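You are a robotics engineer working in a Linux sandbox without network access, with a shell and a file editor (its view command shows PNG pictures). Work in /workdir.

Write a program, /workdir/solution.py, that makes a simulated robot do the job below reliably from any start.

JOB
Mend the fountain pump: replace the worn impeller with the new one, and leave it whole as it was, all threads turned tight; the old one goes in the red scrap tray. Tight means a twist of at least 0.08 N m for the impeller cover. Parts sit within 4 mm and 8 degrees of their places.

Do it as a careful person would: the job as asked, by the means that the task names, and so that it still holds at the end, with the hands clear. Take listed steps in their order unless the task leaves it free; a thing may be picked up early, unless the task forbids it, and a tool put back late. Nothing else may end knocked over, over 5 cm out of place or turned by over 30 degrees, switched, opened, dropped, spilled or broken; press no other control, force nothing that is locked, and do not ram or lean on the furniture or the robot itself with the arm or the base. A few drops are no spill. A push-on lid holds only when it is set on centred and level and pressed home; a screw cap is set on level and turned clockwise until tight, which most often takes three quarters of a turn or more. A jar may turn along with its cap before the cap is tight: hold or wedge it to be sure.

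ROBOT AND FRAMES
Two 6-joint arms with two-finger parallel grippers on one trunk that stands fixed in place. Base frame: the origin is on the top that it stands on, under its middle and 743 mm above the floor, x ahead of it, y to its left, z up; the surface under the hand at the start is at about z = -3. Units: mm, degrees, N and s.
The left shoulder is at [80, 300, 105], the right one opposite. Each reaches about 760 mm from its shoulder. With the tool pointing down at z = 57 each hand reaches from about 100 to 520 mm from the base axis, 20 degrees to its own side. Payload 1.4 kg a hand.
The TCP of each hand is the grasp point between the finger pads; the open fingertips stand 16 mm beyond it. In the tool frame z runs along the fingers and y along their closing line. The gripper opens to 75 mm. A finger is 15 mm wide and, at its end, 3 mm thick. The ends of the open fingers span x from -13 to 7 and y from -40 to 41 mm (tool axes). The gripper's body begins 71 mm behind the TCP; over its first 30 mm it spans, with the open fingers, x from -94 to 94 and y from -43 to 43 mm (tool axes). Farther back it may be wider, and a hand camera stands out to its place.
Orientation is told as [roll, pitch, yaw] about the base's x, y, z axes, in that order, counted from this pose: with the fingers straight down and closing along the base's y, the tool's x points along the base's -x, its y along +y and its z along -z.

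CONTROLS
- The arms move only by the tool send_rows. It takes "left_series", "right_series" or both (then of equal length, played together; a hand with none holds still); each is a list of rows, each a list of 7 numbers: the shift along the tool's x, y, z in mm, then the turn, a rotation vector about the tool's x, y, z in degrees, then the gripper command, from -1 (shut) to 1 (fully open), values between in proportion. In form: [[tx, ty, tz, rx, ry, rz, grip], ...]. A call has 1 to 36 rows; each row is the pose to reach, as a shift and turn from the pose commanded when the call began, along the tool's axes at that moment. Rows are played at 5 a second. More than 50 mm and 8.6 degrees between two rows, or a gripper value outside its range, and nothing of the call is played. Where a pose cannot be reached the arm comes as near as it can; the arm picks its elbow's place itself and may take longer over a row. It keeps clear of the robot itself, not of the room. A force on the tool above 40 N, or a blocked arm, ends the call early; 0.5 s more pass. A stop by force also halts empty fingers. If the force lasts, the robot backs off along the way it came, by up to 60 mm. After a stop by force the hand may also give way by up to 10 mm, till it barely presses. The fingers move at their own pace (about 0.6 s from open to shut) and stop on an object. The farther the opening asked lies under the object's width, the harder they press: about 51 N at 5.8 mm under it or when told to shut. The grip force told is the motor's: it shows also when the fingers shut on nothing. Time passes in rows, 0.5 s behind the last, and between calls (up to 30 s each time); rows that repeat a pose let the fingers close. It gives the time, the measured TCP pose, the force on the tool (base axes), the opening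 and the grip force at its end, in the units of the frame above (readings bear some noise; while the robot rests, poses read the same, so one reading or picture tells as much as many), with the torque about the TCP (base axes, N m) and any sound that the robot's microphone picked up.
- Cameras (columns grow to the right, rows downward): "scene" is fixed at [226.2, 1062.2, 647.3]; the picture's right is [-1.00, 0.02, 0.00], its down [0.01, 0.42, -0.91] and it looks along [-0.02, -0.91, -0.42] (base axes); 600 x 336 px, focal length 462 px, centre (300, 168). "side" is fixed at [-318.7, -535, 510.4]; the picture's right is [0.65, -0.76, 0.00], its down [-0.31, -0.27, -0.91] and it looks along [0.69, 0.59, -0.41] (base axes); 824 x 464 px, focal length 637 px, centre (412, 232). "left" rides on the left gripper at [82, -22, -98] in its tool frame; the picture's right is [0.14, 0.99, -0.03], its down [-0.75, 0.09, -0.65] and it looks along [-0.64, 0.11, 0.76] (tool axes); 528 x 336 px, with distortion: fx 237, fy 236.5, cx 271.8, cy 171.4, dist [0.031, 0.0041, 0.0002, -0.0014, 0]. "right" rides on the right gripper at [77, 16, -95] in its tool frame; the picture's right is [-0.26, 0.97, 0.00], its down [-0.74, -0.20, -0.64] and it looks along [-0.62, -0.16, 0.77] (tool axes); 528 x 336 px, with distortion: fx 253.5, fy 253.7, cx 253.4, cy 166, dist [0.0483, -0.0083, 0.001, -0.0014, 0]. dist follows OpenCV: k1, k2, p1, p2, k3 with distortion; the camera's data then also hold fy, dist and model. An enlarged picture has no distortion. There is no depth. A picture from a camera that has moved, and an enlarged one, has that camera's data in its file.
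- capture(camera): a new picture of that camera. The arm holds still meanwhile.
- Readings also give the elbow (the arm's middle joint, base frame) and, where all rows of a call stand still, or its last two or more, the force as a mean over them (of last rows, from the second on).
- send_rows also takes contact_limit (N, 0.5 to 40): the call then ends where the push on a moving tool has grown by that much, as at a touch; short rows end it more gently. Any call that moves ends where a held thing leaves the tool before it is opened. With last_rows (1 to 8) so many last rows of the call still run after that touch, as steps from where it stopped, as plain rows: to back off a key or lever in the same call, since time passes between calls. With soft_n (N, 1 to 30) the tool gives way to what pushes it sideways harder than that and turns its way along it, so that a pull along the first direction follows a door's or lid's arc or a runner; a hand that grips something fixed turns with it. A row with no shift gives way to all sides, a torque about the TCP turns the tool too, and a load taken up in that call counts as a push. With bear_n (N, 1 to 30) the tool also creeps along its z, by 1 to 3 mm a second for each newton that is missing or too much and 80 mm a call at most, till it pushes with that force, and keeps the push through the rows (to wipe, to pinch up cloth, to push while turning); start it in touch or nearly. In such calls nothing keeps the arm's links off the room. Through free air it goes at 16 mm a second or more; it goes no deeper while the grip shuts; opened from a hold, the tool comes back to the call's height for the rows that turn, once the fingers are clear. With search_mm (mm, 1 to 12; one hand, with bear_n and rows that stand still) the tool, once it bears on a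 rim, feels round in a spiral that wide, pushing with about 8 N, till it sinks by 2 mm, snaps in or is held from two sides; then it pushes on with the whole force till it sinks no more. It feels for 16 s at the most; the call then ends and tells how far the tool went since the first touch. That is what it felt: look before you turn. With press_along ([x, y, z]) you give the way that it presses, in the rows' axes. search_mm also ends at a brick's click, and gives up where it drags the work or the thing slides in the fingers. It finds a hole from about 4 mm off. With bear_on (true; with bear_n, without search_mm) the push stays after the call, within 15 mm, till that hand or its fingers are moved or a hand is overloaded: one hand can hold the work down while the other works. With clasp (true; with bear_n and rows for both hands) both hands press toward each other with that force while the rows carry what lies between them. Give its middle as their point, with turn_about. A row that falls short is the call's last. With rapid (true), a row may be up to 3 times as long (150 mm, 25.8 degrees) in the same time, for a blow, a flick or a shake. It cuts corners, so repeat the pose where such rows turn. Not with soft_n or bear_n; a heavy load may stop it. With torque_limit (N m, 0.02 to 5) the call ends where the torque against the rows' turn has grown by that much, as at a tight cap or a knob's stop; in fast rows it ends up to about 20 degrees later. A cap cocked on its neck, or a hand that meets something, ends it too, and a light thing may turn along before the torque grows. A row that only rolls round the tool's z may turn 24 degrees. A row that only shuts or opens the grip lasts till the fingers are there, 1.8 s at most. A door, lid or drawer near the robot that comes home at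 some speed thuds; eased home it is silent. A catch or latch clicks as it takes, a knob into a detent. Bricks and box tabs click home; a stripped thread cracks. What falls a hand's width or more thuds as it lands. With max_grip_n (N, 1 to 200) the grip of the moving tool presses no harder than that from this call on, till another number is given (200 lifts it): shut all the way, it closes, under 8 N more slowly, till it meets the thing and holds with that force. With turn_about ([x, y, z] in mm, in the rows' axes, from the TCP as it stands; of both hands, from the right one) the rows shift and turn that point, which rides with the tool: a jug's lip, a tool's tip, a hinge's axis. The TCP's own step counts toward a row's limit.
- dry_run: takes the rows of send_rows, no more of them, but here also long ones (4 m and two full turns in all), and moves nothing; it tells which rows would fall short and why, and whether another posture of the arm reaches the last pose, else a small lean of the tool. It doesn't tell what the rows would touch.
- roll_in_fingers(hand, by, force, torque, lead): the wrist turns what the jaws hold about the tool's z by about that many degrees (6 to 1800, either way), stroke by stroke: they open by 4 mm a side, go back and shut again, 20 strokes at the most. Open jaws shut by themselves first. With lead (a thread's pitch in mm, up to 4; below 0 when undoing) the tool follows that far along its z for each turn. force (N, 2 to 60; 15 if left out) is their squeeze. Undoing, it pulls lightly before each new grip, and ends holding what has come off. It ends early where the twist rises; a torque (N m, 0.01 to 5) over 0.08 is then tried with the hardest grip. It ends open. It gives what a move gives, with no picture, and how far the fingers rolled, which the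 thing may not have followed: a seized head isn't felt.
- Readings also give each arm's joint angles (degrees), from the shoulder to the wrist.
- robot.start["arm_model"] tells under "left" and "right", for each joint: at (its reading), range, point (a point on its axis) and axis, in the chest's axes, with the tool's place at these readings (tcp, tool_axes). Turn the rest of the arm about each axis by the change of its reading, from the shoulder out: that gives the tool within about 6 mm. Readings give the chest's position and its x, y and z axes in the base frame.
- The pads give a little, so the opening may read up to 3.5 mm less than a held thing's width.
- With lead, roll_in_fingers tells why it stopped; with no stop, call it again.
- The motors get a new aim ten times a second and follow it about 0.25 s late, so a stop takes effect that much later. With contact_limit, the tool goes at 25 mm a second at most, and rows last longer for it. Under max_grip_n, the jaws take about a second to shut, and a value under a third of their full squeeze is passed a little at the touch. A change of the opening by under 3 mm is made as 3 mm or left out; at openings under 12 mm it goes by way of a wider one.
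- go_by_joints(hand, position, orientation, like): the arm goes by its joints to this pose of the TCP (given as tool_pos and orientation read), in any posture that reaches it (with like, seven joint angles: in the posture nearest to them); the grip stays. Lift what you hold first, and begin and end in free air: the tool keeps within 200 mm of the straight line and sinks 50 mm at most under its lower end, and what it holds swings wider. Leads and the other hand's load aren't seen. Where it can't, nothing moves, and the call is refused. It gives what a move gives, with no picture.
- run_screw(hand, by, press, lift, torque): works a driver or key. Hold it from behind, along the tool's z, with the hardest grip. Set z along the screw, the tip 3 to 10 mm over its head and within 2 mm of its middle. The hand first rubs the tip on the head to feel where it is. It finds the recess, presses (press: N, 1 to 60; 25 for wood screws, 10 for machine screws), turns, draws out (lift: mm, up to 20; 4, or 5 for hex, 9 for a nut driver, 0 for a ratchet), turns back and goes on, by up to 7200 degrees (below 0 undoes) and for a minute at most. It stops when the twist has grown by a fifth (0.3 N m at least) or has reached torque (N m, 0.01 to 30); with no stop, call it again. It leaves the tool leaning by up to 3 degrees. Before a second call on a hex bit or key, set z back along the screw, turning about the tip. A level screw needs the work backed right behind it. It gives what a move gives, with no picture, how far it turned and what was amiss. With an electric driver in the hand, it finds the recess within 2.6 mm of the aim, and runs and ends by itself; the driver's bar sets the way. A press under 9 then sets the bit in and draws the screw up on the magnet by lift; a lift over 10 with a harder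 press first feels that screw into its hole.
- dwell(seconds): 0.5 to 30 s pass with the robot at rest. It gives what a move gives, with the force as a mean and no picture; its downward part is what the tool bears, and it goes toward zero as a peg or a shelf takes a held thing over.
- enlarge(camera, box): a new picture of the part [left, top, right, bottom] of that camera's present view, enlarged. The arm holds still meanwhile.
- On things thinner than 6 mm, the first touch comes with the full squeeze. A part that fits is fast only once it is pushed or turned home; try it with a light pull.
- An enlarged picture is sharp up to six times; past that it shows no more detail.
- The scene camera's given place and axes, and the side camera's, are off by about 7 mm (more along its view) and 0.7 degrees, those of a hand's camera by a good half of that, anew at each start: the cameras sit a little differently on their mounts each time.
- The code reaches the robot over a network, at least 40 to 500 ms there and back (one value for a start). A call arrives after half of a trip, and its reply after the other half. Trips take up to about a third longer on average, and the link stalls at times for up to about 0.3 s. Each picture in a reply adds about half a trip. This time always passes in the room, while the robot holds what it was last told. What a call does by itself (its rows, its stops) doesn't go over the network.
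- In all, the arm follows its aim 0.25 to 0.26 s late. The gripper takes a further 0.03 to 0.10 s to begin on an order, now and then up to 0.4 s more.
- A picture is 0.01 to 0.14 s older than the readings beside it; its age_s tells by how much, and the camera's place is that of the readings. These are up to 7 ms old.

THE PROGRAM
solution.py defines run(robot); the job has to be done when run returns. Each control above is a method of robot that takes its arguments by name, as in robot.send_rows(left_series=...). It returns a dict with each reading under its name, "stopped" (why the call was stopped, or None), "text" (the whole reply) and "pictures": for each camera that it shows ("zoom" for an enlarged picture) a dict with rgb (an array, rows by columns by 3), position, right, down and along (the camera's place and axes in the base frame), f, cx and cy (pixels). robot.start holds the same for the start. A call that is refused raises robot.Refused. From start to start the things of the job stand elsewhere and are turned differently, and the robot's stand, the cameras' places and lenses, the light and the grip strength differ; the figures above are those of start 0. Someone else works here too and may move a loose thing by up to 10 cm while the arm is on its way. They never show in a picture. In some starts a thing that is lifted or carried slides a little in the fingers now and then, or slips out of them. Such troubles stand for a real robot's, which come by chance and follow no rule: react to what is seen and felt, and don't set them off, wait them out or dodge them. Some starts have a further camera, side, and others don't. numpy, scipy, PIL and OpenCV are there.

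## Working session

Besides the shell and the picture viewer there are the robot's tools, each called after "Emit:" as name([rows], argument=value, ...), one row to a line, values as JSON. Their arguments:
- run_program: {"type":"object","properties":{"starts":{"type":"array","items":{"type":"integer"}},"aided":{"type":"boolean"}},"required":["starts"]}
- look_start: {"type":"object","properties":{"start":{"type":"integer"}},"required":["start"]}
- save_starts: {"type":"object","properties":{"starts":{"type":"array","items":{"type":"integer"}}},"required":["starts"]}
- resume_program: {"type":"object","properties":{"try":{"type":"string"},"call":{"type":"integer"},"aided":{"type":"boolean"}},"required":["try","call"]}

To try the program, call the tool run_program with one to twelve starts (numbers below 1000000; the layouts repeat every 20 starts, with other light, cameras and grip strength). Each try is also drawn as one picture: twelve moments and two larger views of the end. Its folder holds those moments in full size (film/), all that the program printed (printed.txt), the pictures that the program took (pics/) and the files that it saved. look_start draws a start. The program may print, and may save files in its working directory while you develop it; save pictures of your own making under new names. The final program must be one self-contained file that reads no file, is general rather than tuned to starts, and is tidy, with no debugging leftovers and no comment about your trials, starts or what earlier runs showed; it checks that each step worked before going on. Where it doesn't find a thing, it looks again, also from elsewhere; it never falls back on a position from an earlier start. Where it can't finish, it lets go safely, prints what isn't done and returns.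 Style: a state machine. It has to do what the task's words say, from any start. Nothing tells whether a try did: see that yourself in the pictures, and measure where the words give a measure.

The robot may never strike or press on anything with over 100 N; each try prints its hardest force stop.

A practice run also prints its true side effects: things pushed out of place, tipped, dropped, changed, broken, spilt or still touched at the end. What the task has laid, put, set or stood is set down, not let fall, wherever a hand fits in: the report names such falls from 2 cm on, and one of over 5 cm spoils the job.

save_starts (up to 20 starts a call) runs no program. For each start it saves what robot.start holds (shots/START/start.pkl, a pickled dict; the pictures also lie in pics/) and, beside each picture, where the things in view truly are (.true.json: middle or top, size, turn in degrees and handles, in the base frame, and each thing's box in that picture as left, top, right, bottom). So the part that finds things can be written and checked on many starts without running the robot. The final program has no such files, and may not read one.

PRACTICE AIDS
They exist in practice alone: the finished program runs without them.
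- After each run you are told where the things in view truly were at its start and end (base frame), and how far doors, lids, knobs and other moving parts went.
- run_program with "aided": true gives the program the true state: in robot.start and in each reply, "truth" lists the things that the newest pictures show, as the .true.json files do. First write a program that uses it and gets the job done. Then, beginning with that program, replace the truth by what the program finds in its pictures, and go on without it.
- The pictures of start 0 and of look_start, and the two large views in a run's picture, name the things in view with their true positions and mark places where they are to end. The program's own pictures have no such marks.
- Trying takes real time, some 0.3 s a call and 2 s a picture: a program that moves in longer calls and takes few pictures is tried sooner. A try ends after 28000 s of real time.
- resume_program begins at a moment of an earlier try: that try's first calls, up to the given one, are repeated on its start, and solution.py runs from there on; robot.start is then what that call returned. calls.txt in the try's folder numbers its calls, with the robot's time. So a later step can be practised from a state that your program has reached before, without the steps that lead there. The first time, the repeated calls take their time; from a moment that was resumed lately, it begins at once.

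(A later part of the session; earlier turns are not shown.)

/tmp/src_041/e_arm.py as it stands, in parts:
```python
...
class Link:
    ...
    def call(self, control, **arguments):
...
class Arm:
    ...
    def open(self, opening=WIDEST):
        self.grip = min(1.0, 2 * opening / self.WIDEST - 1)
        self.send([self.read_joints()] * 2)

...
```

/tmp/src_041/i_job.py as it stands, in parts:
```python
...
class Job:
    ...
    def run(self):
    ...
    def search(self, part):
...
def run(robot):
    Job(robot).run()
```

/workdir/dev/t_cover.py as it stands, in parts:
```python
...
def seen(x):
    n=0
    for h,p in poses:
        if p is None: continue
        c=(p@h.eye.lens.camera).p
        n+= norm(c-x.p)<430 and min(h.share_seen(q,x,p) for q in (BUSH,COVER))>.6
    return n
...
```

Emit:
run_program(starts=[117,102,107,104,106,101,119,116,100,113,108,110])

```text
start 117: the program ran to its end; ended at 859 s after 515 calls; force stops 0; side effects: none; picture: runs/041_start117/film.png
truly, at the start (base frame, mm): new impeller middle [237.0, 222.0, 25.0], turned -70.0 degrees; foam ring middle [245.0, 82.0, 114.0], turned -86.0 degrees; impeller cover middle [245.0, 82.0, 95.0], turned -86.0 degrees; strainer cage middle [245.0, 82.0, 101.0], turned -86.0 degrees; red scrap tray top [289.0, -247.0, 4.0], turned -100.0 degrees; scrap tray middle [289.0, -247.0, 14.0], turned -100.0 degrees; pump motor middle [248.0, 46.0, 48.0], turned -86.0 degrees; pump leaflet middle [540.0, 84.0, 132.0], turned -72.0 degrees
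truly, at the end (base frame, mm): new impeller middle [244.0, 82.0, 57.0], turned -145.0 degrees; foam ring middle [244.0, 82.0, 114.0], turned -87.0 degrees; impeller cover middle [244.0, 82.0, 95.0], turned -85.0 degrees; strainer cage middle [244.0, 82.0, 101.0], turned -86.0 degrees; worn impeller middle [285.0, -249.0, 29.0], turned -78.0 degrees; red scrap tray top [289.0, -247.0, 4.0], turned -100.0 degrees; scrap tray middle [289.0, -247.0, 14.0], turned -100.0 degrees; pump motor middle [247.0, 46.0, 48.0], turned -85.0 degrees; pump leaflet middle [540.0, 84.0, 132.0], turned -72.0 degrees
The pump is mended.

start 102: the program ran to its end; ended at 968 s after 529 calls; force stops 0; side effects: none; picture: runs/041_start102/film.png
truly, at the start (base frame, mm): new impeller middle [231.0, 218.0, 22.0], turned -69.0 degrees; foam ring middle [337.0, 92.0, 111.0], turned -105.0 degrees; impeller cover middle [337.0, 92.0, 91.0], turned -105.0 degrees; strainer cage middle [337.0, 92.0, 97.0], turned -105.0 degrees; red scrap tray top [301.0, -212.0, 1.0], turned -106.0 degrees; scrap tray middle [301.0, -212.0, 11.0], turned -106.0 degrees; pump leaflet middle [548.0, 91.0, 129.0], turned -86.0 degrees; pump motor middle [328.0, 58.0, 45.0], turned -105.0 degrees
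truly, at the end (base frame, mm): new impeller middle [336.0, 93.0, 54.0], turned -103.0 degrees; foam ring middle [337.0, 92.0, 111.0], turned -98.0 degrees; impeller cover middle [336.0, 93.0, 91.0], turned -104.0 degrees; strainer cage middle [336.0, 93.0, 97.0], turned -103.0 degrees; worn impeller middle [309.0, -209.0, 26.0], turned 170.0 degrees; red scrap tray top [301.0, -212.0, 1.0], turned -106.0 degrees; scrap tray middle [301.0, -212.0, 11.0], turned -106.0 degrees; pump motor middle [327.0, 58.0, 45.0], turned -105.0 degrees; pump leaflet middle [548.0, 91.0, 129.0], turned -86.0 degrees
The pump is mended.

start 107: the program ran to its end; ended at 830 s after 505 calls; force stops 0; side effects: none; picture: runs/041_start107/film.png
truly, at the start (base frame, mm): new impeller middle [335.0, 237.0, 23.0], turned -169.0 degrees; foam ring middle [269.0, 74.0, 112.0], turned -82.0 degrees; strainer cage middle [269.0, 74.0, 98.0], turned -82.0 degrees; red scrap tray top [294.0, -201.0, 2.0], turned -102.0 degrees; scrap tray middle [294.0, -201.0, 12.0], turned -102.0 degrees; pump motor middle [274.0, 38.0, 46.0], turned -82.0 degrees; pump leaflet middle [578.0, -9.0, 130.0], turned -95.0 degrees
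truly, at the end (base frame, mm): new impeller middle [269.0, 74.0, 55.0], turned 160.0 degrees; foam ring middle [269.0, 73.0, 112.0], turned -74.0 degrees; impeller cover middle [269.0, 74.0, 92.0], turned -81.0 degrees; strainer cage middle [269.0, 74.0, 98.0], turned -80.0 degrees; worn impeller middle [285.0, -209.0, 27.0], turned -69.0 degrees; red scrap tray top [294.0, -201.0, 2.0], turned -102.0 degrees; scrap tray middle [294.0, -201.0, 12.0], turned -102.0 degrees; pump motor middle [273.0, 38.0, 46.0], turned -82.0 degrees
The pump is mended.

start 104: the program ran to its end; ended at 1173 s after 595 calls; force stops 0; side effects: none; picture: runs/041_start104/film.png
truly, at the start (base frame, mm): new impeller middle [252.0, 349.0, 20.0], turned -149.0 degrees; foam ring middle [278.0, 79.0, 109.0], turned -94.0 degrees; impeller cover middle [278.0, 79.0, 90.0], turned -94.0 degrees; strainer cage middle [278.0, 79.0, 96.0], turned -94.0 degrees; red scrap tray top [271.0, -234.0, -1.0], turned -98.0 degrees; scrap tray middle [271.0, -234.0, 9.0], turned -98.0 degrees; pump leaflet middle [587.0, 169.0, 127.0], turned -102.0 degrees; pump motor middle [275.0, 44.0, 43.0], turned -94.0 degrees
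truly, at the end (base frame, mm): new impeller middle [277.0, 79.0, 52.0], turned 146.0 degrees; foam ring middle [277.0, 79.0, 109.0], turned -102.0 degrees; impeller cover middle [277.0, 79.0, 90.0], turned -95.0 degrees; strainer cage middle [277.0, 79.0, 96.0], turned -93.0 degrees; worn impeller middle [271.0, -234.0, 24.0], turned 146.0 degrees; red scrap tray top [271.0, -234.0, -1.0], turned -98.0 degrees; scrap tray middle [271.0, -234.0, 9.0], turned -98.0 degrees; pump motor middle [275.0, 43.0, 43.0], turned -94.0 degrees; pump leaflet middle [587.0, 169.0, 127.0], turned -102.0 degrees
The pump is mended.

start 106: the program ran to its end; ended at 1067 s after 518 calls; force stops 0; side effects: none; picture: runs/041_start106/film.png
truly, at the start (base frame, mm): new impeller middle [118.0, 95.0, 21.0], turned -32.0 degrees; foam ring middle [229.0, -26.0, 110.0], turned -93.0 degrees; impeller cover middle [229.0, -26.0, 91.0], turned -93.0 degrees; strainer cage middle [229.0, -26.0, 97.0], turned -93.0 degrees; red scrap tray top [208.0, -336.0, 0.0], turned -77.0 degrees; scrap tray middle [208.0, -336.0, 10.0], turned -77.0 degrees; pump leaflet middle [488.0, 45.0, 129.0], turned -101.0 degrees; pump motor middle [227.0, -62.0, 45.0], turned -93.0 degrees
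truly, at the end (base frame, mm): new impeller middle [229.0, -26.0, 53.0], turned -32.0 degrees; foam ring middle [228.0, -26.0, 110.0], turned -100.0 degrees; impeller cover middle [229.0, -26.0, 91.0], turned -102.0 degrees; strainer cage middle [229.0, -26.0, 97.0], turned -92.0 degrees; worn impeller middle [212.0, -337.0, 25.0], turned -146.0 degrees; red scrap tray top [208.0, -336.0, 0.0], turned -77.0 degrees; scrap tray middle [208.0, -336.0, 10.0], turned -77.0 degrees; pump motor middle [227.0, -62.0, 45.0], turned -93.0 degrees; pump leaflet middle [488.0, 45.0, 129.0], turned -101.0 degrees
The pump is mended.

start 101: the program ran to its end; ended at 1117 s after 658 calls; force stops 0; side effects: none; picture: runs/041_start101/film.png
truly, at the start (base frame, mm): new impeller middle [253.0, 265.0, 22.0], turned 5.0 degrees; foam ring middle [266.0, -62.0, 111.0], turned -86.0 degrees; impeller cover middle [266.0, -62.0, 92.0], turned -86.0 degrees; strainer cage middle [266.0, -62.0, 98.0], turned -86.0 degrees; red scrap tray top [275.0, -361.0, 1.0], turned -95.0 degrees; scrap tray middle [275.0, -361.0, 11.0], turned -95.0 degrees; pump motor middle [268.0, -98.0, 45.0], turned -86.0 degrees; pump leaflet middle [554.0, 24.0, 130.0], turned -108.0 degrees
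truly, at the end (base frame, mm): new impeller middle [265.0, -62.0, 54.0], turned -90.0 degrees; foam ring middle [266.0, -62.0, 111.0], turned -84.0 degrees; impeller cover middle [265.0, -62.0, 92.0], turned -85.0 degrees; strainer cage middle [265.0, -62.0, 98.0], turned -86.0 degrees; red scrap tray top [275.0, -361.0, 1.0], turned -95.0 degrees; scrap tray middle [275.0, -361.0, 11.0], turned -95.0 degrees; pump motor middle [268.0, -98.0, 45.0], turned -85.0 degrees; pump leaflet middle [554.0, 24.0, 130.0], turned -108.0 degrees
locate: the worn impeller is nowhere to be seen
grip: the shaft bush is no longer where it was
The pump is mended.

start 119: the program ran to its end; ended at 1137 s after 562 calls; force stops 0; side effects: none; picture: runs/041_start119/film.png
truly, at the start (base frame, mm): new impeller middle [220.0, 137.0, 20.0], turned 12.0 degrees; foam ring middle [232.0, -48.0, 109.0], turned -81.0 degrees; impeller cover middle [232.0, -48.0, 90.0], turned -81.0 degrees; strainer cage middle [232.0, -48.0, 96.0], turned -81.0 degrees; red scrap tray top [263.0, -363.0, -1.0], turned -105.0 degrees; scrap tray middle [263.0, -363.0, 9.0], turned -105.0 degrees; pump motor middle [237.0, -83.0, 43.0], turned -81.0 degrees; pump leaflet middle [493.0, 9.0, 127.0], turned -78.0 degrees
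truly, at the end (base frame, mm): new impeller middle [227.0, -48.0, 52.0], turned -17.0 degrees; foam ring middle [227.0, -47.0, 109.0], turned -77.0 degrees; impeller cover middle [227.0, -48.0, 90.0], turned -78.0 degrees; strainer cage middle [227.0, -48.0, 96.0], turned -85.0 degrees; worn impeller middle [265.0, -361.0, 24.0], turned -108.0 degrees; red scrap tray top [263.0, -363.0, -1.0], turned -105.0 degrees; scrap tray middle [263.0, -363.0, 9.0], turned -105.0 degrees; pump motor middle [234.0, -83.0, 43.0], turned -78.0 degrees; pump leaflet middle [493.0, 9.0, 127.0], turned -78.0 degrees
lift: the left arm was stopped: stopped in row 6 (left hand): the held thing left the tool; the commanded pose is now the measured one
The pump is mended.

start 116: the program ran to its end; ended at 945 s after 518 calls; force stops 0; side effects: none; picture: runs/041_start116/film.png
truly, at the start (base frame, mm): new impeller middle [350.0, 14.0, 16.0], turned -102.0 degrees; foam ring middle [252.0, -55.0, 106.0], turned -85.0 degrees; impeller cover middle [252.0, -55.0, 86.0], turned -85.0 degrees; strainer cage middle [252.0, -55.0, 92.0], turned -85.0 degrees; red scrap tray top [259.0, -350.0, -5.0], turned -103.0 degrees; scrap tray middle [259.0, -350.0, 5.0], turned -103.0 degrees; pump leaflet middle [554.0, 76.0, 124.0], turned -94.0 degrees; pump motor middle [255.0, -90.0, 40.0], turned -85.0 degrees
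truly, at the end (base frame, mm): new impeller middle [252.0, -55.0, 49.0], turned -85.0 degrees; foam ring middle [253.0, -54.0, 106.0], turned -94.0 degrees; impeller cover middle [252.0, -55.0, 86.0], turned -86.0 degrees; strainer cage middle [252.0, -55.0, 92.0], turned -87.0 degrees; red scrap tray top [259.0, -350.0, -5.0], turned -103.0 degrees; scrap tray middle [259.0, -350.0, 5.0], turned -103.0 degrees; pump motor middle [255.0, -90.0, 40.0], turned -85.0 degrees; pump leaflet middle [554.0, 76.0, 124.0], turned -94.0 degrees
The pump is mended.

start 100: the program ran to its end; ended at 923 s after 506 calls; force stops 0; side effects: none; picture: runs/041_start100/film.png
truly, at the start (base frame, mm): new impeller middle [268.0, 194.0, 22.0], turned 147.0 degrees; strainer cage middle [240.0, 30.0, 98.0], turned -91.0 degrees; red scrap tray top [264.0, -245.0, 1.0], turned -106.0 degrees; scrap tray middle [264.0, -245.0, 11.0], turned -106.0 degrees; pump leaflet middle [541.0, 85.0, 130.0], turned -89.0 degrees; pump motor middle [240.0, -6.0, 45.0], turned -91.0 degrees
truly, at the end (base frame, mm): new impeller middle [240.0, 30.0, 54.0], turned 88.0 degrees; foam ring middle [240.0, 30.0, 111.0], turned -93.0 degrees; impeller cover middle [240.0, 30.0, 92.0], turned -93.0 degrees; strainer cage middle [240.0, 30.0, 98.0], turned -95.0 degrees; worn impeller middle [270.0, -245.0, 26.0], turned 169.0 degrees; red scrap tray top [264.0, -245.0, 1.0], turned -106.0 degrees; scrap tray middle [264.0, -245.0, 11.0], turned -106.0 degrees; pump motor middle [239.0, -5.0, 45.0], turned -91.0 degrees; pump leaflet middle [541.0, 85.0, 130.0], turned -89.0 degrees
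The pump is mended.

start 113: the program ran to its end; ended at 828 s after 518 calls; force stops 0; side effects: none; picture: runs/041_start113/film.png
truly, at the start (base frame, mm): new impeller middle [365.0, -68.0, 19.0], turned -173.0 degrees; foam ring middle [292.0, 50.0, 108.0], turned -98.0 degrees; impeller cover middle [292.0, 50.0, 88.0], turned -98.0 degrees; strainer cage middle [292.0, 50.0, 94.0], turned -98.0 degrees; red scrap tray top [298.0, -222.0, -2.0], turned -110.0 degrees; scrap tray middle [298.0, -222.0, 8.0], turned -110.0 degrees; pump motor middle [287.0, 15.0, 42.0], turned -98.0 degrees; pump leaflet middle [577.0, -32.0, 126.0], turned -88.0 degrees
truly, at the end (base frame, mm): new impeller middle [292.0, 50.0, 51.0], turned -110.0 degrees; foam ring middle [293.0, 50.0, 108.0], turned -98.0 degrees; impeller cover middle [292.0, 50.0, 88.0], turned -100.0 degrees; strainer cage middle [292.0, 50.0, 94.0], turned -71.0 degrees; worn impeller middle [295.0, -225.0, 23.0], turned 167.0 degrees; red scrap tray top [298.0, -222.0, -2.0], turned -110.0 degrees; scrap tray middle [298.0, -222.0, 8.0], turned -110.0 degrees; pump motor middle [287.0, 15.0, 42.0], turned -98.0 degrees; pump leaflet middle [577.0, -32.0, 126.0], turned -88.0 degrees
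The pump is mended.

start 108: the program ran to its end; ended at 951 s after 521 calls; force stops 0; side effects: none; picture: runs/041_start108/film.png
truly, at the start (base frame, mm): new impeller middle [240.0, 138.0, 21.0], turned -1.0 degrees; foam ring middle [297.0, 3.0, 110.0], turned -77.0 degrees; impeller cover middle [297.0, 3.0, 91.0], turned -77.0 degrees; strainer cage middle [297.0, 3.0, 97.0], turned -77.0 degrees; red scrap tray top [348.0, -252.0, 0.0], turned -86.0 degrees; scrap tray middle [348.0, -252.0, 10.0], turned -86.0 degrees; pump motor middle [305.0, -31.0, 44.0], turned -77.0 degrees; pump leaflet middle [600.0, -62.0, 129.0], turned -76.0 degrees
truly, at the end (base frame, mm): new impeller middle [298.0, 3.0, 53.0], turned -17.0 degrees; foam ring middle [297.0, 5.0, 110.0], turned -85.0 degrees; impeller cover middle [298.0, 3.0, 91.0], turned -82.0 degrees; strainer cage middle [298.0, 3.0, 97.0], turned -72.0 degrees; worn impeller middle [352.0, -247.0, 25.0], turned -81.0 degrees; red scrap tray top [348.0, -252.0, 0.0], turned -86.0 degrees; scrap tray middle [348.0, -252.0, 10.0], turned -86.0 degrees; pump motor middle [306.0, -31.0, 44.0], turned -77.0 degrees; pump leaflet middle [600.0, -62.0, 129.0], turned -76.0 degrees
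grip: the new impeller is no longer where it was
The pump is mended.

start 110: the program ran to its end; ended at 921 s after 507 calls; force stops 0; side effects: none; picture: runs/041_start110/film.png
truly, at the start (base frame, mm): new impeller middle [299.0, -70.0, 20.0], turned -138.0 degrees; foam ring middle [274.0, 73.0, 110.0], turned -78.0 degrees; impeller cover middle [274.0, 73.0, 90.0], turned -78.0 degrees; strainer cage middle [274.0, 73.0, 96.0], turned -78.0 degrees; red scrap tray top [295.0, -181.0, -1.0], turned -76.0 degrees; scrap tray middle [295.0, -181.0, 9.0], turned -76.0 degrees; pump motor middle [281.0, 39.0, 44.0], turned -78.0 degrees; pump leaflet middle [584.0, 24.0, 128.0], turned -79.0 degrees
truly, at the end (base frame, mm): new impeller middle [276.0, 75.0, 52.0], turned -140.0 degrees; foam ring middle [275.0, 75.0, 110.0], turned -85.0 degrees; impeller cover middle [276.0, 75.0, 90.0], turned -83.0 degrees; strainer cage middle [276.0, 75.0, 96.0], turned -79.0 degrees; worn impeller middle [294.0, -183.0, 24.0], turned -64.0 degrees; red scrap tray top [295.0, -181.0, -1.0], turned -76.0 degrees; scrap tray middle [295.0, -181.0, 9.0], turned -76.0 degrees; pump motor middle [282.0, 40.0, 44.0], turned -80.0 degrees; pump leaflet middle [584.0, 24.0, 128.0], turned -79.0 degrees
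The pump is mended.
```

View /workdir/runs/041_start101/film.png

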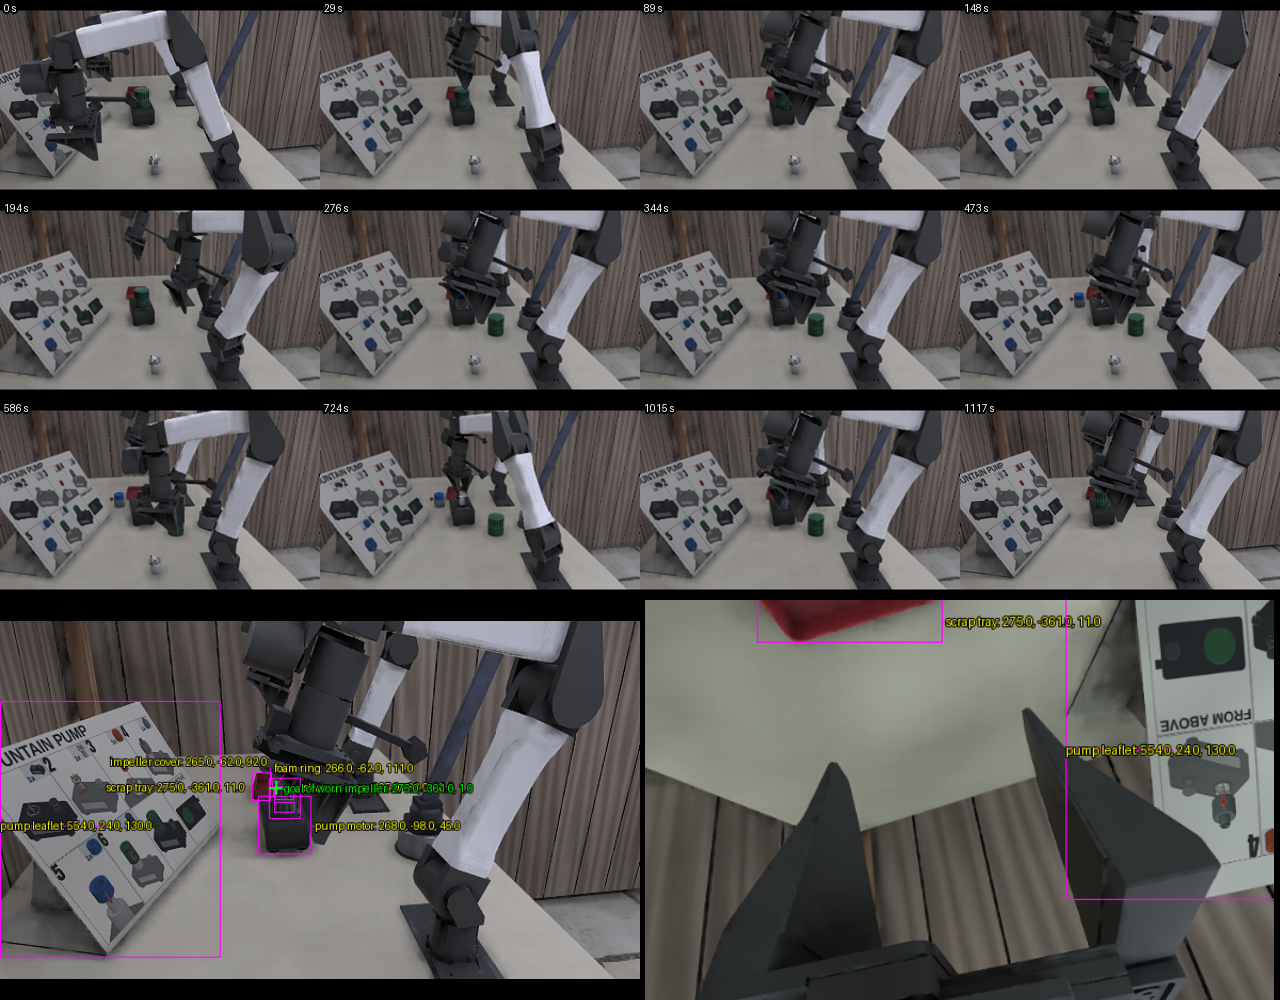

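```bash
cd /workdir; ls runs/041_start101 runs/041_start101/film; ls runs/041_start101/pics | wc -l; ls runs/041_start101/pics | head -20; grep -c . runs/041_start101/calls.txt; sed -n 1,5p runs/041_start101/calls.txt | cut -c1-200
```

```text
runs/041_start101:
calls.txt
film
film.png
pics
printed.txt
solution.py

runs/041_start101/film:
00_0s.png
01_29s.png
02_89s.png
03_148s.png
04_194s.png
05_276s.png
06_344s.png
07_473s.png
08_586s.png
09_724s.png
10_1015s.png
11_1117s.png
446
000_left.json
000_left.png
000_right.json
000_right.png
000_scene.json
000_scene.png
000_side.json
000_side.png
008_zoom.json
008_zoom.png
009_zoom.json
009_zoom.png
010_zoom.json
010_zoom.png
012_zoom.json
012_zoom.png
015_zoom.json
015_zoom.png
018_zoom.json
018_zoom.png
658
1 2.5 s send_rows
2 4.5 s send_rows
3 6.9 s send_rows
4 9.2 s send_rows
5 12.2 s send_rows
```

```bash
cd /workdir; cat dev/m.py; awk '$2>395 && $2<720 && $4=="enlarge"{printf "%s(%d) ",$1,$2}' runs/041_start101/calls.txt; echo; ls runs/041_start101/pics/*.png | xargs -n1 basename | sed 's/_zoom.png//' | tr '\n' ' '
```

```text
import sys; sys.path.insert(0,'/workdir/dev')
from plot import *
n=int(sys.argv[1]); w=min(528,1600//n); ims=[]
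for f in sys.argv[2:]:
    i=cv2.imread(f); i=cv2.resize(i,(w,int(w*i.shape[0]/i.shape[1])),interpolation=cv2.INTER_AREA)
    cv2.putText(i,'/'.join(f.split('/')[-2:])[4:-4],(4,i.shape[0]-5),0,.4,(255,255,0),1,cv2.LINE_AA); ims.append(i)
grid(ims,n)
188(395) 191(398) 193(400) 199(408) 201(415) 203(417) 212(429) 214(434) 216(438) 217(439) 218(439) 219(440) 220(441) 223(449) 224(451) 225(452) 226(453) 227(454) 230(460) 231(461) 232(462) 233(464) 234(465) 236(470) 237(472) 238(473) 239(474) 240(475) 243(483) 245(488) 246(489) 247(490) 248(491) 249(492) 252(499) 254(502) 256(505) 257(506) 258(506) 259(507) 261(511) 262(512) 263(513) 264(514) 267(521) 269(524) 270(524) 271(526) 272(526) 273(527) 275(530) 276(532) 277(533) 278(534) 279(535) 281(539) 282(541) 283(542) 284(543) 285(544) 288(552) 289(554) 290(555) 291(557) 292(558) 294(563) 295(565) 296(566) 297(567) 298(569) 300(576) 301(576) 303(580) 306(586) 307(587) 308(588) 309(589) 310(590) 312(595) 313(596) 314(597) 315(598) 316(599) 318(607) 320(609) 325(617) 328(623) 333(630) 338(639) 340(646) 342(649) 352(665) 353(666) 356(673) 359(678) 361(681) 366(688) 368(695) 370(699) 372(701) 373(702) 378(709) 379(710) 
000_left.png 000_right.png 000_scene.png 000_side.png 008 009 010 012 015 018 020 023 025 028 030 033 035 038 041 043 046 048 051 053 056 060 061 064 065 067 068 069 072 073 077 081 084 087 088 089 090 094 095 097 101 106 113 115 118 126 129 132 136 146 166 185 202 204 206 216 218 221 223 230 232 234 244 246 248 249 250 251 252 256 257 258 259 260 263 264 265 266 267 269 270 271 273 274 277 279 280 281 282 283 287 289 291 292 293 294 296 297 298 299 302 304 305 306 307 309 311 312 313 314 315 317 318 319 320 321 324 325 327 328 329 331 332 333 334 335 337 338 340 344 345 346 347 348 350 351 352 353 354 356 358 364 367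 372 377 379 381 392 393 396 399 401 407 409 411 413 414 419 420 428 441 445 448 451 452 456 457 460 461 462 464 467 468 471 474 476 482 483 486 488 490 491 500 501 505 510 514 516 520 523 529 531 533 535 536 537 541 542 543 548 557 577 623 655 657 660 664 672 674 676 678 679 680 681 682 683 687 700 704 
```

```bash
cd /workdir; cat > dev/pc.py <<'EOF'
"""pc.py rundir ncols call.. : montage of the pictures of those calls"""
import sys,glob,subprocess
d=sys.argv[1]; calls=[int(l.split()[0]) for l in open(d+'/calls.txt') if 'enlarge' in l]
pics=sorted(glob.glob(d+'/pics/*_zoom.png'),key=lambda f:int(f.split('/')[-1].split('_')[0])); m=dict(zip(calls,pics)); print(len(calls),len(pics))
sel=[]
for a in sys.argv[3:]:
    lo,hi=(a.split('-')*2)[:2] if '-' in a else (a,a); sel+=[c for c in calls if int(lo)<=c<=int(hi)]
print([(c,m[c].split('/')[-1][:-9]) for c in sel]); subprocess.run(['python3','/workdir/dev/m.py',sys.argv[2]]+[m[c] for c in sel])
EOF
python3 dev/pc.py runs/041_start101 6 199-220 318-359
```

```text
219 219
[(199, '230'), (201, '232'), (203, '234'), (212, '244'), (214, '246'), (216, '248'), (217, '249'), (218, '250'), (219, '251'), (220, '252'), (318, '356'), (320, '358'), (325, '364'), (328, '367'), (333, '372'), (338, '377'), (340, '379'), (342, '381'), (352, '392'), (353, '393'), (356, '396'), (359, '399')]
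```

View /workdir/pics/m.png

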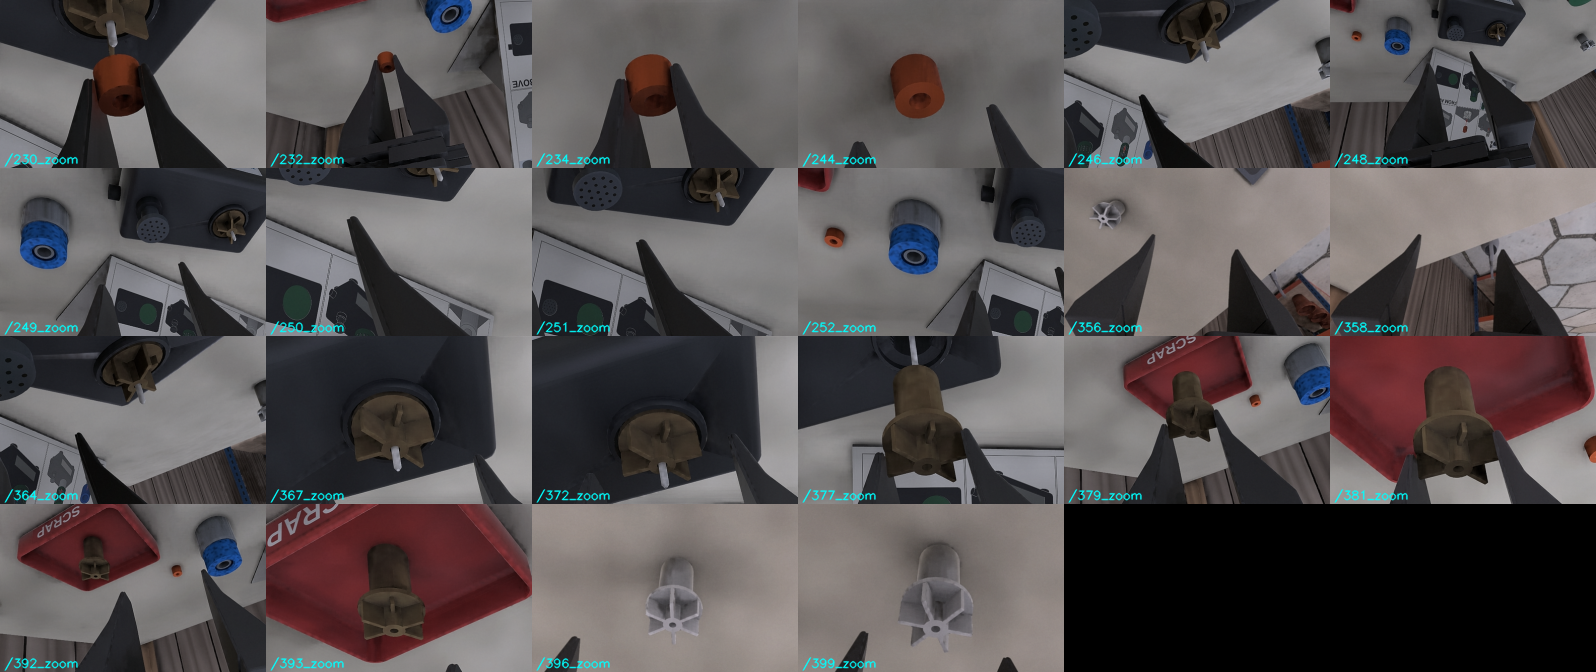

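```bash
cd /workdir; python3 - <<'EOF'
import glob,re,collections
Q=collections.defaultdict(list)
for f in sorted(glob.glob('runs/0[23][0-9]_start*/log.txt')):
    r=f.split('/')[1]
    if r[:3] not in('020','025','027','031','032'): continue
    st=None;k=0;seen=collections.Counter()
    for l in open(f):
        m=re.search(r'STATE (\w+) (.*) t ',l)
        if m: st=(m[1],m[2]); seen[st]+=1; k=0; continue
        m=re.search(r'fit (f\d+_\d+_(\w+)) q ([\d.]+)',l)
        if m and st and st[0] in('locate',) and k==0 and seen[st]==1:
            Q[st+(m[2],)].append((float(m[3]),r[:3]+'_'+r[9:])); 
        if m: k+=1
for k,v in Q.items():
    v.sort(); print(k,len(v),v[:7],'median',v[len(v)//2][0])
EOF
```

```text
('locate', 'strainer cage', 'cage') 58 [(0.59, '020_41'), (0.59, '020_43'), (0.59, '031_96'), (0.61, '027_79'), (0.61, '031_99'), (0.61, '032_204'), (0.62, '025_71')] median 0.65
('locate', 'impeller cover', 'cover') 55 [(0.55, '025_62'), (0.56, '027_64'), (0.58, '032_201'), (0.61, '032_202'), (0.65, '027_61'), (0.65, '027_68'), (0.65, '031_88')] median 0.76
('locate', 'shaft bush', 'bush') 52 [(0.67, '032_202'), (0.81, '032_206'), (0.82, '020_44'), (0.82, '032_209'), (0.83, '027_79'), (0.83, '031_88'), (0.84, '032_204')] median 0.87
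('locate', 'worn impeller', 'worn') 46 [(0.47, '027_68'), (0.48, '027_61'), (0.49, '025_74'), (0.5, '020_50'), (0.5, '032_202'), (0.5, '032_203'), (0.51, '020_49')] median 0.55
('locate', 'new impeller', 'new') 45 [(0.07, '031_85'), (0.27, '027_73'), (0.58, '020_52'), (0.6, '020_42'), (0.62, '020_43'), (0.65, '020_41'), (0.65, '032_207')] median 0.68
```

```bash
cd /workdir; cat dev/lib.py; cat dev/t_case.py; cat dev/build.py; cat dev/review.py
```

```text
import pickle,sys,glob,time; sys.path.insert(0,'/workdir/dev')
for f in sorted(glob.glob('/workdir/src/*.py'))+['/workdir/dev/devlog.py']: exec(compile(open(f).read(),f,'exec'))
from plot import plot,grid
def ld(f):
    v=dev_unpack(pickle.load(open(f,'rb'))); v.name=f; return v
from lib import *
import collections
def load(run,k=-1,name='locate'):
    f=sorted(glob.glob(f'/workdir/runs/{run}/state_*_{name}.txt'))[k] if isinstance(k,int) else f'/workdir/runs/{run}/state_{k}.txt'
    d=eval(open(f).read().replace('np.True_','True').replace('np.False_','False'))
    class R: start=pickle.load(open('/workdir/shots/0/start.pkl','rb'))
    R.start['arm_model']=d['arm_model']; R.start['chest position']=d['chest']
    return dev_restore(R,d)
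if __name__=='__main__':
  for run,k in (('027_start64','342_recover'),('027_start69','208_recover'),('027_start72','162_recover'),('027_start77','123_recover'),('027_start70',-2)):
    j=load(run,k); p=j.part; x=j.bench.places[p]; print(run,p.name,x.p,round(x.tilt),round(heading(x.axis)),{o.name[-6:]:v.p[:2].round().tolist() for o,v in j.bench.places.items()})
    for h in j.hands:
        if x.upright: continue
        C=collections.Counter(); body=h.body(h.gape(p)); body=body[body[:,2]<15]
        for b in (range(0,360,30) if x.tilt>160 else [heading(x.axis)]):
          for roll in (0,14,-14,28,-28):
            for a in range(0,-181,-5):
                for half in (0,180):
                    R=turn([0,a,0])@turn(UP*half)@FINGERS_DOWN; pose=p.resting(x.tilt,b).shifted(p.footing(x)).spun(roll)@Pose(p.waist*UP-R@(TIP-5*UP),R)
                    if pose.tilt>125: C[half,bool(j.bench.clearance(pose.at(body),[p])>2),h.arm.solve(pose.shifted(60*UP)) is not None,h.arm.solve(pose.shifted(-8*UP)) is not None]+=1
        print('  ',h.arm.side,round(h.distance(x.p)),len(h.spots(p)),dict(C))
  print(h.arm.chain.limits)
"""build.py dev [extra files] | final"""
import sys,glob
src=''.join(open(f).read() for f in sorted(glob.glob('/workdir/src/*.py')))
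if sys.argv[1]=='final':
    out=''.join(l for l in src.splitlines(True) if '#DEV' not in l).rstrip('\n')+'\n'
else:
    out=src+open('/workdir/dev/devlog.py').read()+'DEV.on=True\n'+''.join(open(f).read() for f in sys.argv[2:])
open('/workdir/solution.py','w').write(out); compile(out,'solution.py','exec')
import sys,glob,re,numpy as np
for d in sorted(glob.glob(f'/workdir/runs/{sys.argv[1]}_*'),key=lambda d:int(d.split('start')[1])):
    L=open(d+'/log.txt').read().split('\n'); st=''; low=[]; o=[]
    for l in L:
        w=l.replace('[',' ').replace(']',' ').split()
        if len(w)<3 or w[0]=='~': continue
        if w[1]=='STATE': st=w[2]
        elif w[1]=='fit' and st!='survey' and float(w[4])<.4: low.append(f"{w[0]}{w[2].split('_')[-1]}:{w[4][1:]}")
        elif w[1]=='tight': o.append(f'tight {w[2]}>{w[-2]},{w[-1]}')
        elif w[1]=='TROUBLE': o.append(l.strip()[:110])
        elif w[1]=='threaded' and float(w[4])>-6: o.append(f'{w[0]} thread {w[2:5]}')
        elif w[1]=='seated' and (float(w[-2])>1.2 or float(w[-1])>2.2): o.append(' '.join(w))
        elif w[1]=='pull' and 2.5<float(w[3])<8: o.append(' '.join(w))
        elif w[1]=='spot' and float(w[-1])<.95: o.append(' '.join(w))
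        elif w[1]=='down' and abs(float(w[-1]))>6: o.append(' '.join(w))
    print(d.split('start')[1],'searches',len(glob.glob(d+'/v*search.jpg')),'|',' ; '.join(o)[:int(sys.argv[2]) if sys.argv[2:] else 400],'| low',len(low),*low[:8])
```

```bash
cd /workdir; python3 dev/build.py dev; python3 - <<'EOF'
import re
for s in ('116','119'):
    L=open(f'/workdir/runs/041_start{s}/calls.txt').read().split('\n')
    print(s,[l for l in L if len(l.split())>4][:5])
EOF
python3 dev/pc.py runs/041_start116 6 225-275
```

```text
116 []
119 []
128 128
[(229, '264'), (230, '265'), (233, '268'), (236, '272'), (238, '274'), (250, '286'), (252, '289'), (254, '291'), (256, '293'), (257, '294'), (261, '298'), (262, '299'), (271, '308')]
```

View /workdir/pics/m.png

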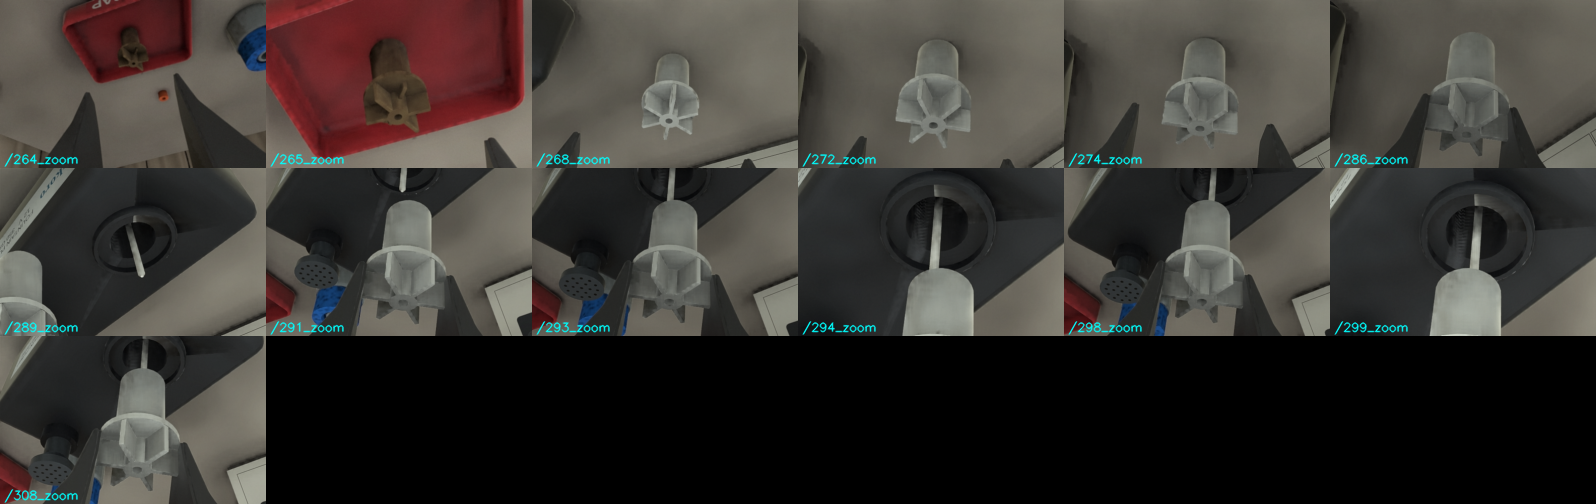

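Emit:
run_program(starts=[101,119], aided=true)

```text
start 101: the program ran to its end; ended at 1068 s after 641 calls; force stops 0; side effects: none; picture: runs/042_start101/film.png
truly, at the start (base frame, mm): new impeller middle [253.0, 265.0, 22.0], turned 5.0 degrees; foam ring middle [266.0, -62.0, 111.0], turned -86.0 degrees; impeller cover middle [266.0, -62.0, 92.0], turned -86.0 degrees; strainer cage middle [266.0, -62.0, 98.0], turned -86.0 degrees; red scrap tray top [275.0, -361.0, 1.0], turned -95.0 degrees; scrap tray middle [275.0, -361.0, 11.0], turned -95.0 degrees; pump motor middle [268.0, -98.0, 45.0], turned -86.0 degrees; pump leaflet middle [554.0, 24.0, 130.0], turned -108.0 degrees
truly, at the end (base frame, mm): new impeller middle [266.0, -62.0, 54.0], turned -90.0 degrees; foam ring middle [266.0, -61.0, 111.0], turned -91.0 degrees; impeller cover middle [266.0, -62.0, 92.0], turned -88.0 degrees; strainer cage middle [266.0, -62.0, 98.0], turned -84.0 degrees; red scrap tray top [275.0, -361.0, 1.0], turned -95.0 degrees; scrap tray middle [275.0, -361.0, 11.0], turned -95.0 degrees; pump motor middle [268.0, -98.0, 45.0], turned -85.0 degrees; pump leaflet middle [554.0, 24.0, 130.0], turned -108.0 degrees
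locate: the worn impeller is nowhere to be seen
The pump is mended.

start 119: the program ran to its end; ended at 968 s after 527 calls; force stops 0; side effects: none; picture: runs/042_start119/film.png
truly, at the start (base frame, mm): new impeller middle [220.0, 137.0, 20.0], turned 12.0 degrees; foam ring middle [232.0, -48.0, 109.0], turned -81.0 degrees; impeller cover middle [232.0, -48.0, 90.0], turned -81.0 degrees; strainer cage middle [232.0, -48.0, 96.0], turned -81.0 degrees; red scrap tray top [263.0, -363.0, -1.0], turned -105.0 degrees; scrap tray middle [263.0, -363.0, 9.0], turned -105.0 degrees; pump motor middle [237.0, -83.0, 43.0], turned -81.0 degrees; pump leaflet middle [493.0, 9.0, 127.0], turned -78.0 degrees
truly, at the end (base frame, mm): new impeller middle [231.0, -48.0, 52.0], turned -19.0 degrees; foam ring middle [231.0, -48.0, 109.0], turned -79.0 degrees; impeller cover middle [231.0, -48.0, 90.0], turned -79.0 degrees; strainer cage middle [231.0, -48.0, 96.0], turned -80.0 degrees; worn impeller middle [260.0, -361.0, 24.0], turned -109.0 degrees; red scrap tray top [263.0, -363.0, -1.0], turned -105.0 degrees; scrap tray middle [263.0, -363.0, 9.0], turned -105.0 degrees; pump motor middle [237.0, -83.0, 43.0], turned -80.0 degrees; pump leaflet middle [493.0, 9.0, 127.0], turned -78.0 degrees
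The pump is mended.
```

```bash
cd /workdir; cp /tmp/final_041.py solution.py; grep -n "worn" runs/042_start101/log.txt | cut -c1-150 | (head -12; echo ...; tail -22); python3 dev/review.py 042 600; python3 dev/pc.py runs/041_start119 8 60-330 | cut -c1-1500
```

```text
268:  213 STATE locate worn impeller t 421.4 cpu 113
270:  215    fit f215_75_worn q 0.31 at [266.89 -62.    31.88] d [ 0.48 -1.5  -0.12] tilt [-0.   -0.01]
272:  219    fit f219_76_worn q 0.3 at [ 302.22 -231.19   30.94] d [ 3.82 -4.66 -1.06] tilt [0.09 0.3 ]
273:  219    fit f219_77_worn q 0.28 at [ 300.84 -231.6    33.53] d [0.98 0.8  1.53] tilt [0.01 0.25]
274:  220    fit f220_78_worn q 0.04 at [352.05 -70.53  32.19] d [ 8.69 -8.94  0.19] tilt [ 0.06 -0.05]
275:  220    fit f220_79_worn q 0.04 at [351.92 -70.62  32.3 ] d [10.   -9.03  0.3 ] tilt [ 0.06 -0.04]
278:  225    fit f225_80_worn q 0.16 at [298.27  11.09  32.01] d [-0.13  0.95  0.01] tilt [0.08 0.03]
279:  225    fit f225_81_worn q 0.14 at [291.72  29.61  31.25] d [-3.74  6.21 -0.75] tilt [-0.02  0.02]
280:  226    fit f226_82_worn q 0.18 at [220.58   5.14  31.14] d [ 6.66 -3.43 -0.86] tilt [0.31 0.23]
281:  226    fit f226_83_worn q 0.18 at [221.03   4.46  30.34] d [ 5.59  3.46 -1.66] tilt [0.08 0.23]
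282:  227    fit f227_84_worn q 0.23 at [412.71 -31.72  32.52] d [ 0.98 -1.51  0.52] tilt [-0.08 -0.07]
283:  227    fit f227_85_worn q 0.23 at [413.46 -32.45  31.92] d [ 0.29  2.1  -0.08] tilt [-0.02  0.  ]
...
389:  313    fit f313_167_worn q 0.19 at [260.67  -1.32  32.74] d [ 1.44 -0.86  0.74] tilt [0.21 0.25]
390:  313    fit f313_168_worn q 0.18 at [280.41 -10.45  31.89] d [-0.95  1.82 -0.11] tilt [-0.08 -0.15]
391:  314    fit f314_169_worn q 0.12 at [391.07 -78.05  33.64] d [-0.16  0.35  1.64] tilt [ 0.18 -0.08]
392:  314    fit f314_170_worn q 0.14 at [378.3  -84.76  32.67] d [-1.2  -0.5   0.67] tilt [ 0.09 -0.05]
393:  315    fit f315_171_worn q 0.19 at [212.79 -92.25  32.71] d [ 3.92 -6.65  0.71] tilt [-0.14 -0.03]
394:  315    fit f315_172_worn q 0.21 at [209.36 -72.81  32.11] d [3.45 3.94 0.11] tilt [ 0.1  -0.02]
397:  319 TROUBLE Setback('the worn impeller is nowhere to be seen') locate:1760 find:1686 search:1656
398:  319 STATE recover worn impeller t 599.2 cpu 179
399:  321 STATE locate worn impeller t 601.1 cpu 179
402:  324    fit f324_173_worn q 0.57 at [267.19 -59.73  31.09] d [ 0.78  0.77 -0.91] tilt [ 0.02 -0.03]
403:  324   vanes worn impeller [0.61 0.49 0.03] [119.74 179.74  59.74]
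404:  324 STATE grip worn impeller t 606.9 cpu 180
406:  327    fit f327_174_worn q 0.58 at [266.43 -59.46  31.32] d [-0.76  0.27 -0.68] tilt [-0.08  0.13]
409:  329    fit f329_175_worn q 0.53 at [266.75 -59.82  31.29] d [ 0.32 -0.36 -0.71] tilt [-0.01  0.15]
417:  333   shut on worn impeller 31.8 hand moved [-0.   0.4  0. ]
418:  333 STATE lift worn impeller t 622.8 cpu 181
419:  336    fit f336_176_worn q 0.58 at [266.91 -60.01 102.84] d [-0.23  0.25 -1.19] tilt [ 0.28 -0.05]
420:  336 STATE scrap worn impeller t 627.6 cpu 182
424:  340    fit f340_178_worn q 0.58 at [ 270.35 -358.86   29.51] d [-0.18  0.09 -0.08] tilt [ 0.65 -0.63]
432:  348 STATE check_scrapped worn impeller t 650.1 cpu 184
435:  351    fit f351_180_worn q 0.6 at [ 270.34 -360.83    1.77] d [-1.53 -1.61  0.53] tilt [0.31 0.55]
436:  351 STATE advance worn impeller t 652.6 cpu 186
101 searches 31 | 319 TROUBLE Setback('the worn impeller is nowhere to be seen') locate:1760 find:1686 search:1656 ; 405 seated new impeller 0.7 0.38 -0.56 1.24 0.35 ; tight 0.09>0.23,0.39 | low 111 215worn:.31 219worn:.3 219worn:.28 220worn:.04 220worn:.04 225worn:.16 225worn:.14 226worn:.18
119 searches 8 | tight 0.12>0.28,0.41 | low 3 347bush:.0 352bush:.0 500cover:.37
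155 155
[(60, '079'), (63, '083'), (66, '087'), (69, '090'), (71, '093'), (72, '094'), (75, '098'), (78, '101'), (80, '103'), (86, '110'), (88, '112'), (90, '115'), (99, '125'), (101, '127'), (104, '130'), (107, '133'), (115, '142'), (132, '161'), (149, '180'), (167, '199'), (169, '201'), (171, '203'), (180, '213'), (182, '215'), (185, '218'), (187, '221'), (193, '227'), (195, '229'), (197, '231'), (206, '241'), (208, '243'), (211, '246'), (215, '251'), (220, '256'), (222, '258'), (224, '261'), (234, '271'), (235, '272'), (238, '275'), (241, '279'), (244, '282'), (254, '292'), (255, '293'), (256, '295'), (257, '296'), (258, '297'), (259, '298'), (260, '299'), (261, '300'), (262, '301'), (263, '302'), (264, '303'), (267, '306'), (268, '307'), (269, '308'), (270, '309'), (271, '311'), (272, '312'), (273, '313'), (274, '314'), (275, '315'), (276, '316'), (277, '318'), (278, '319'), (279, '320'), (280, '321'), (283, '325'), (284, '326'), (285, '327'), (288, '331'), (291, '334'), (293, '336'), (298, '341'), (300, '343'), (302, '345'), (304, '347'), (305, '348'), (307, '350'), (308, '351'), (314, '358'), (326, '370'), (330, '374')]
```

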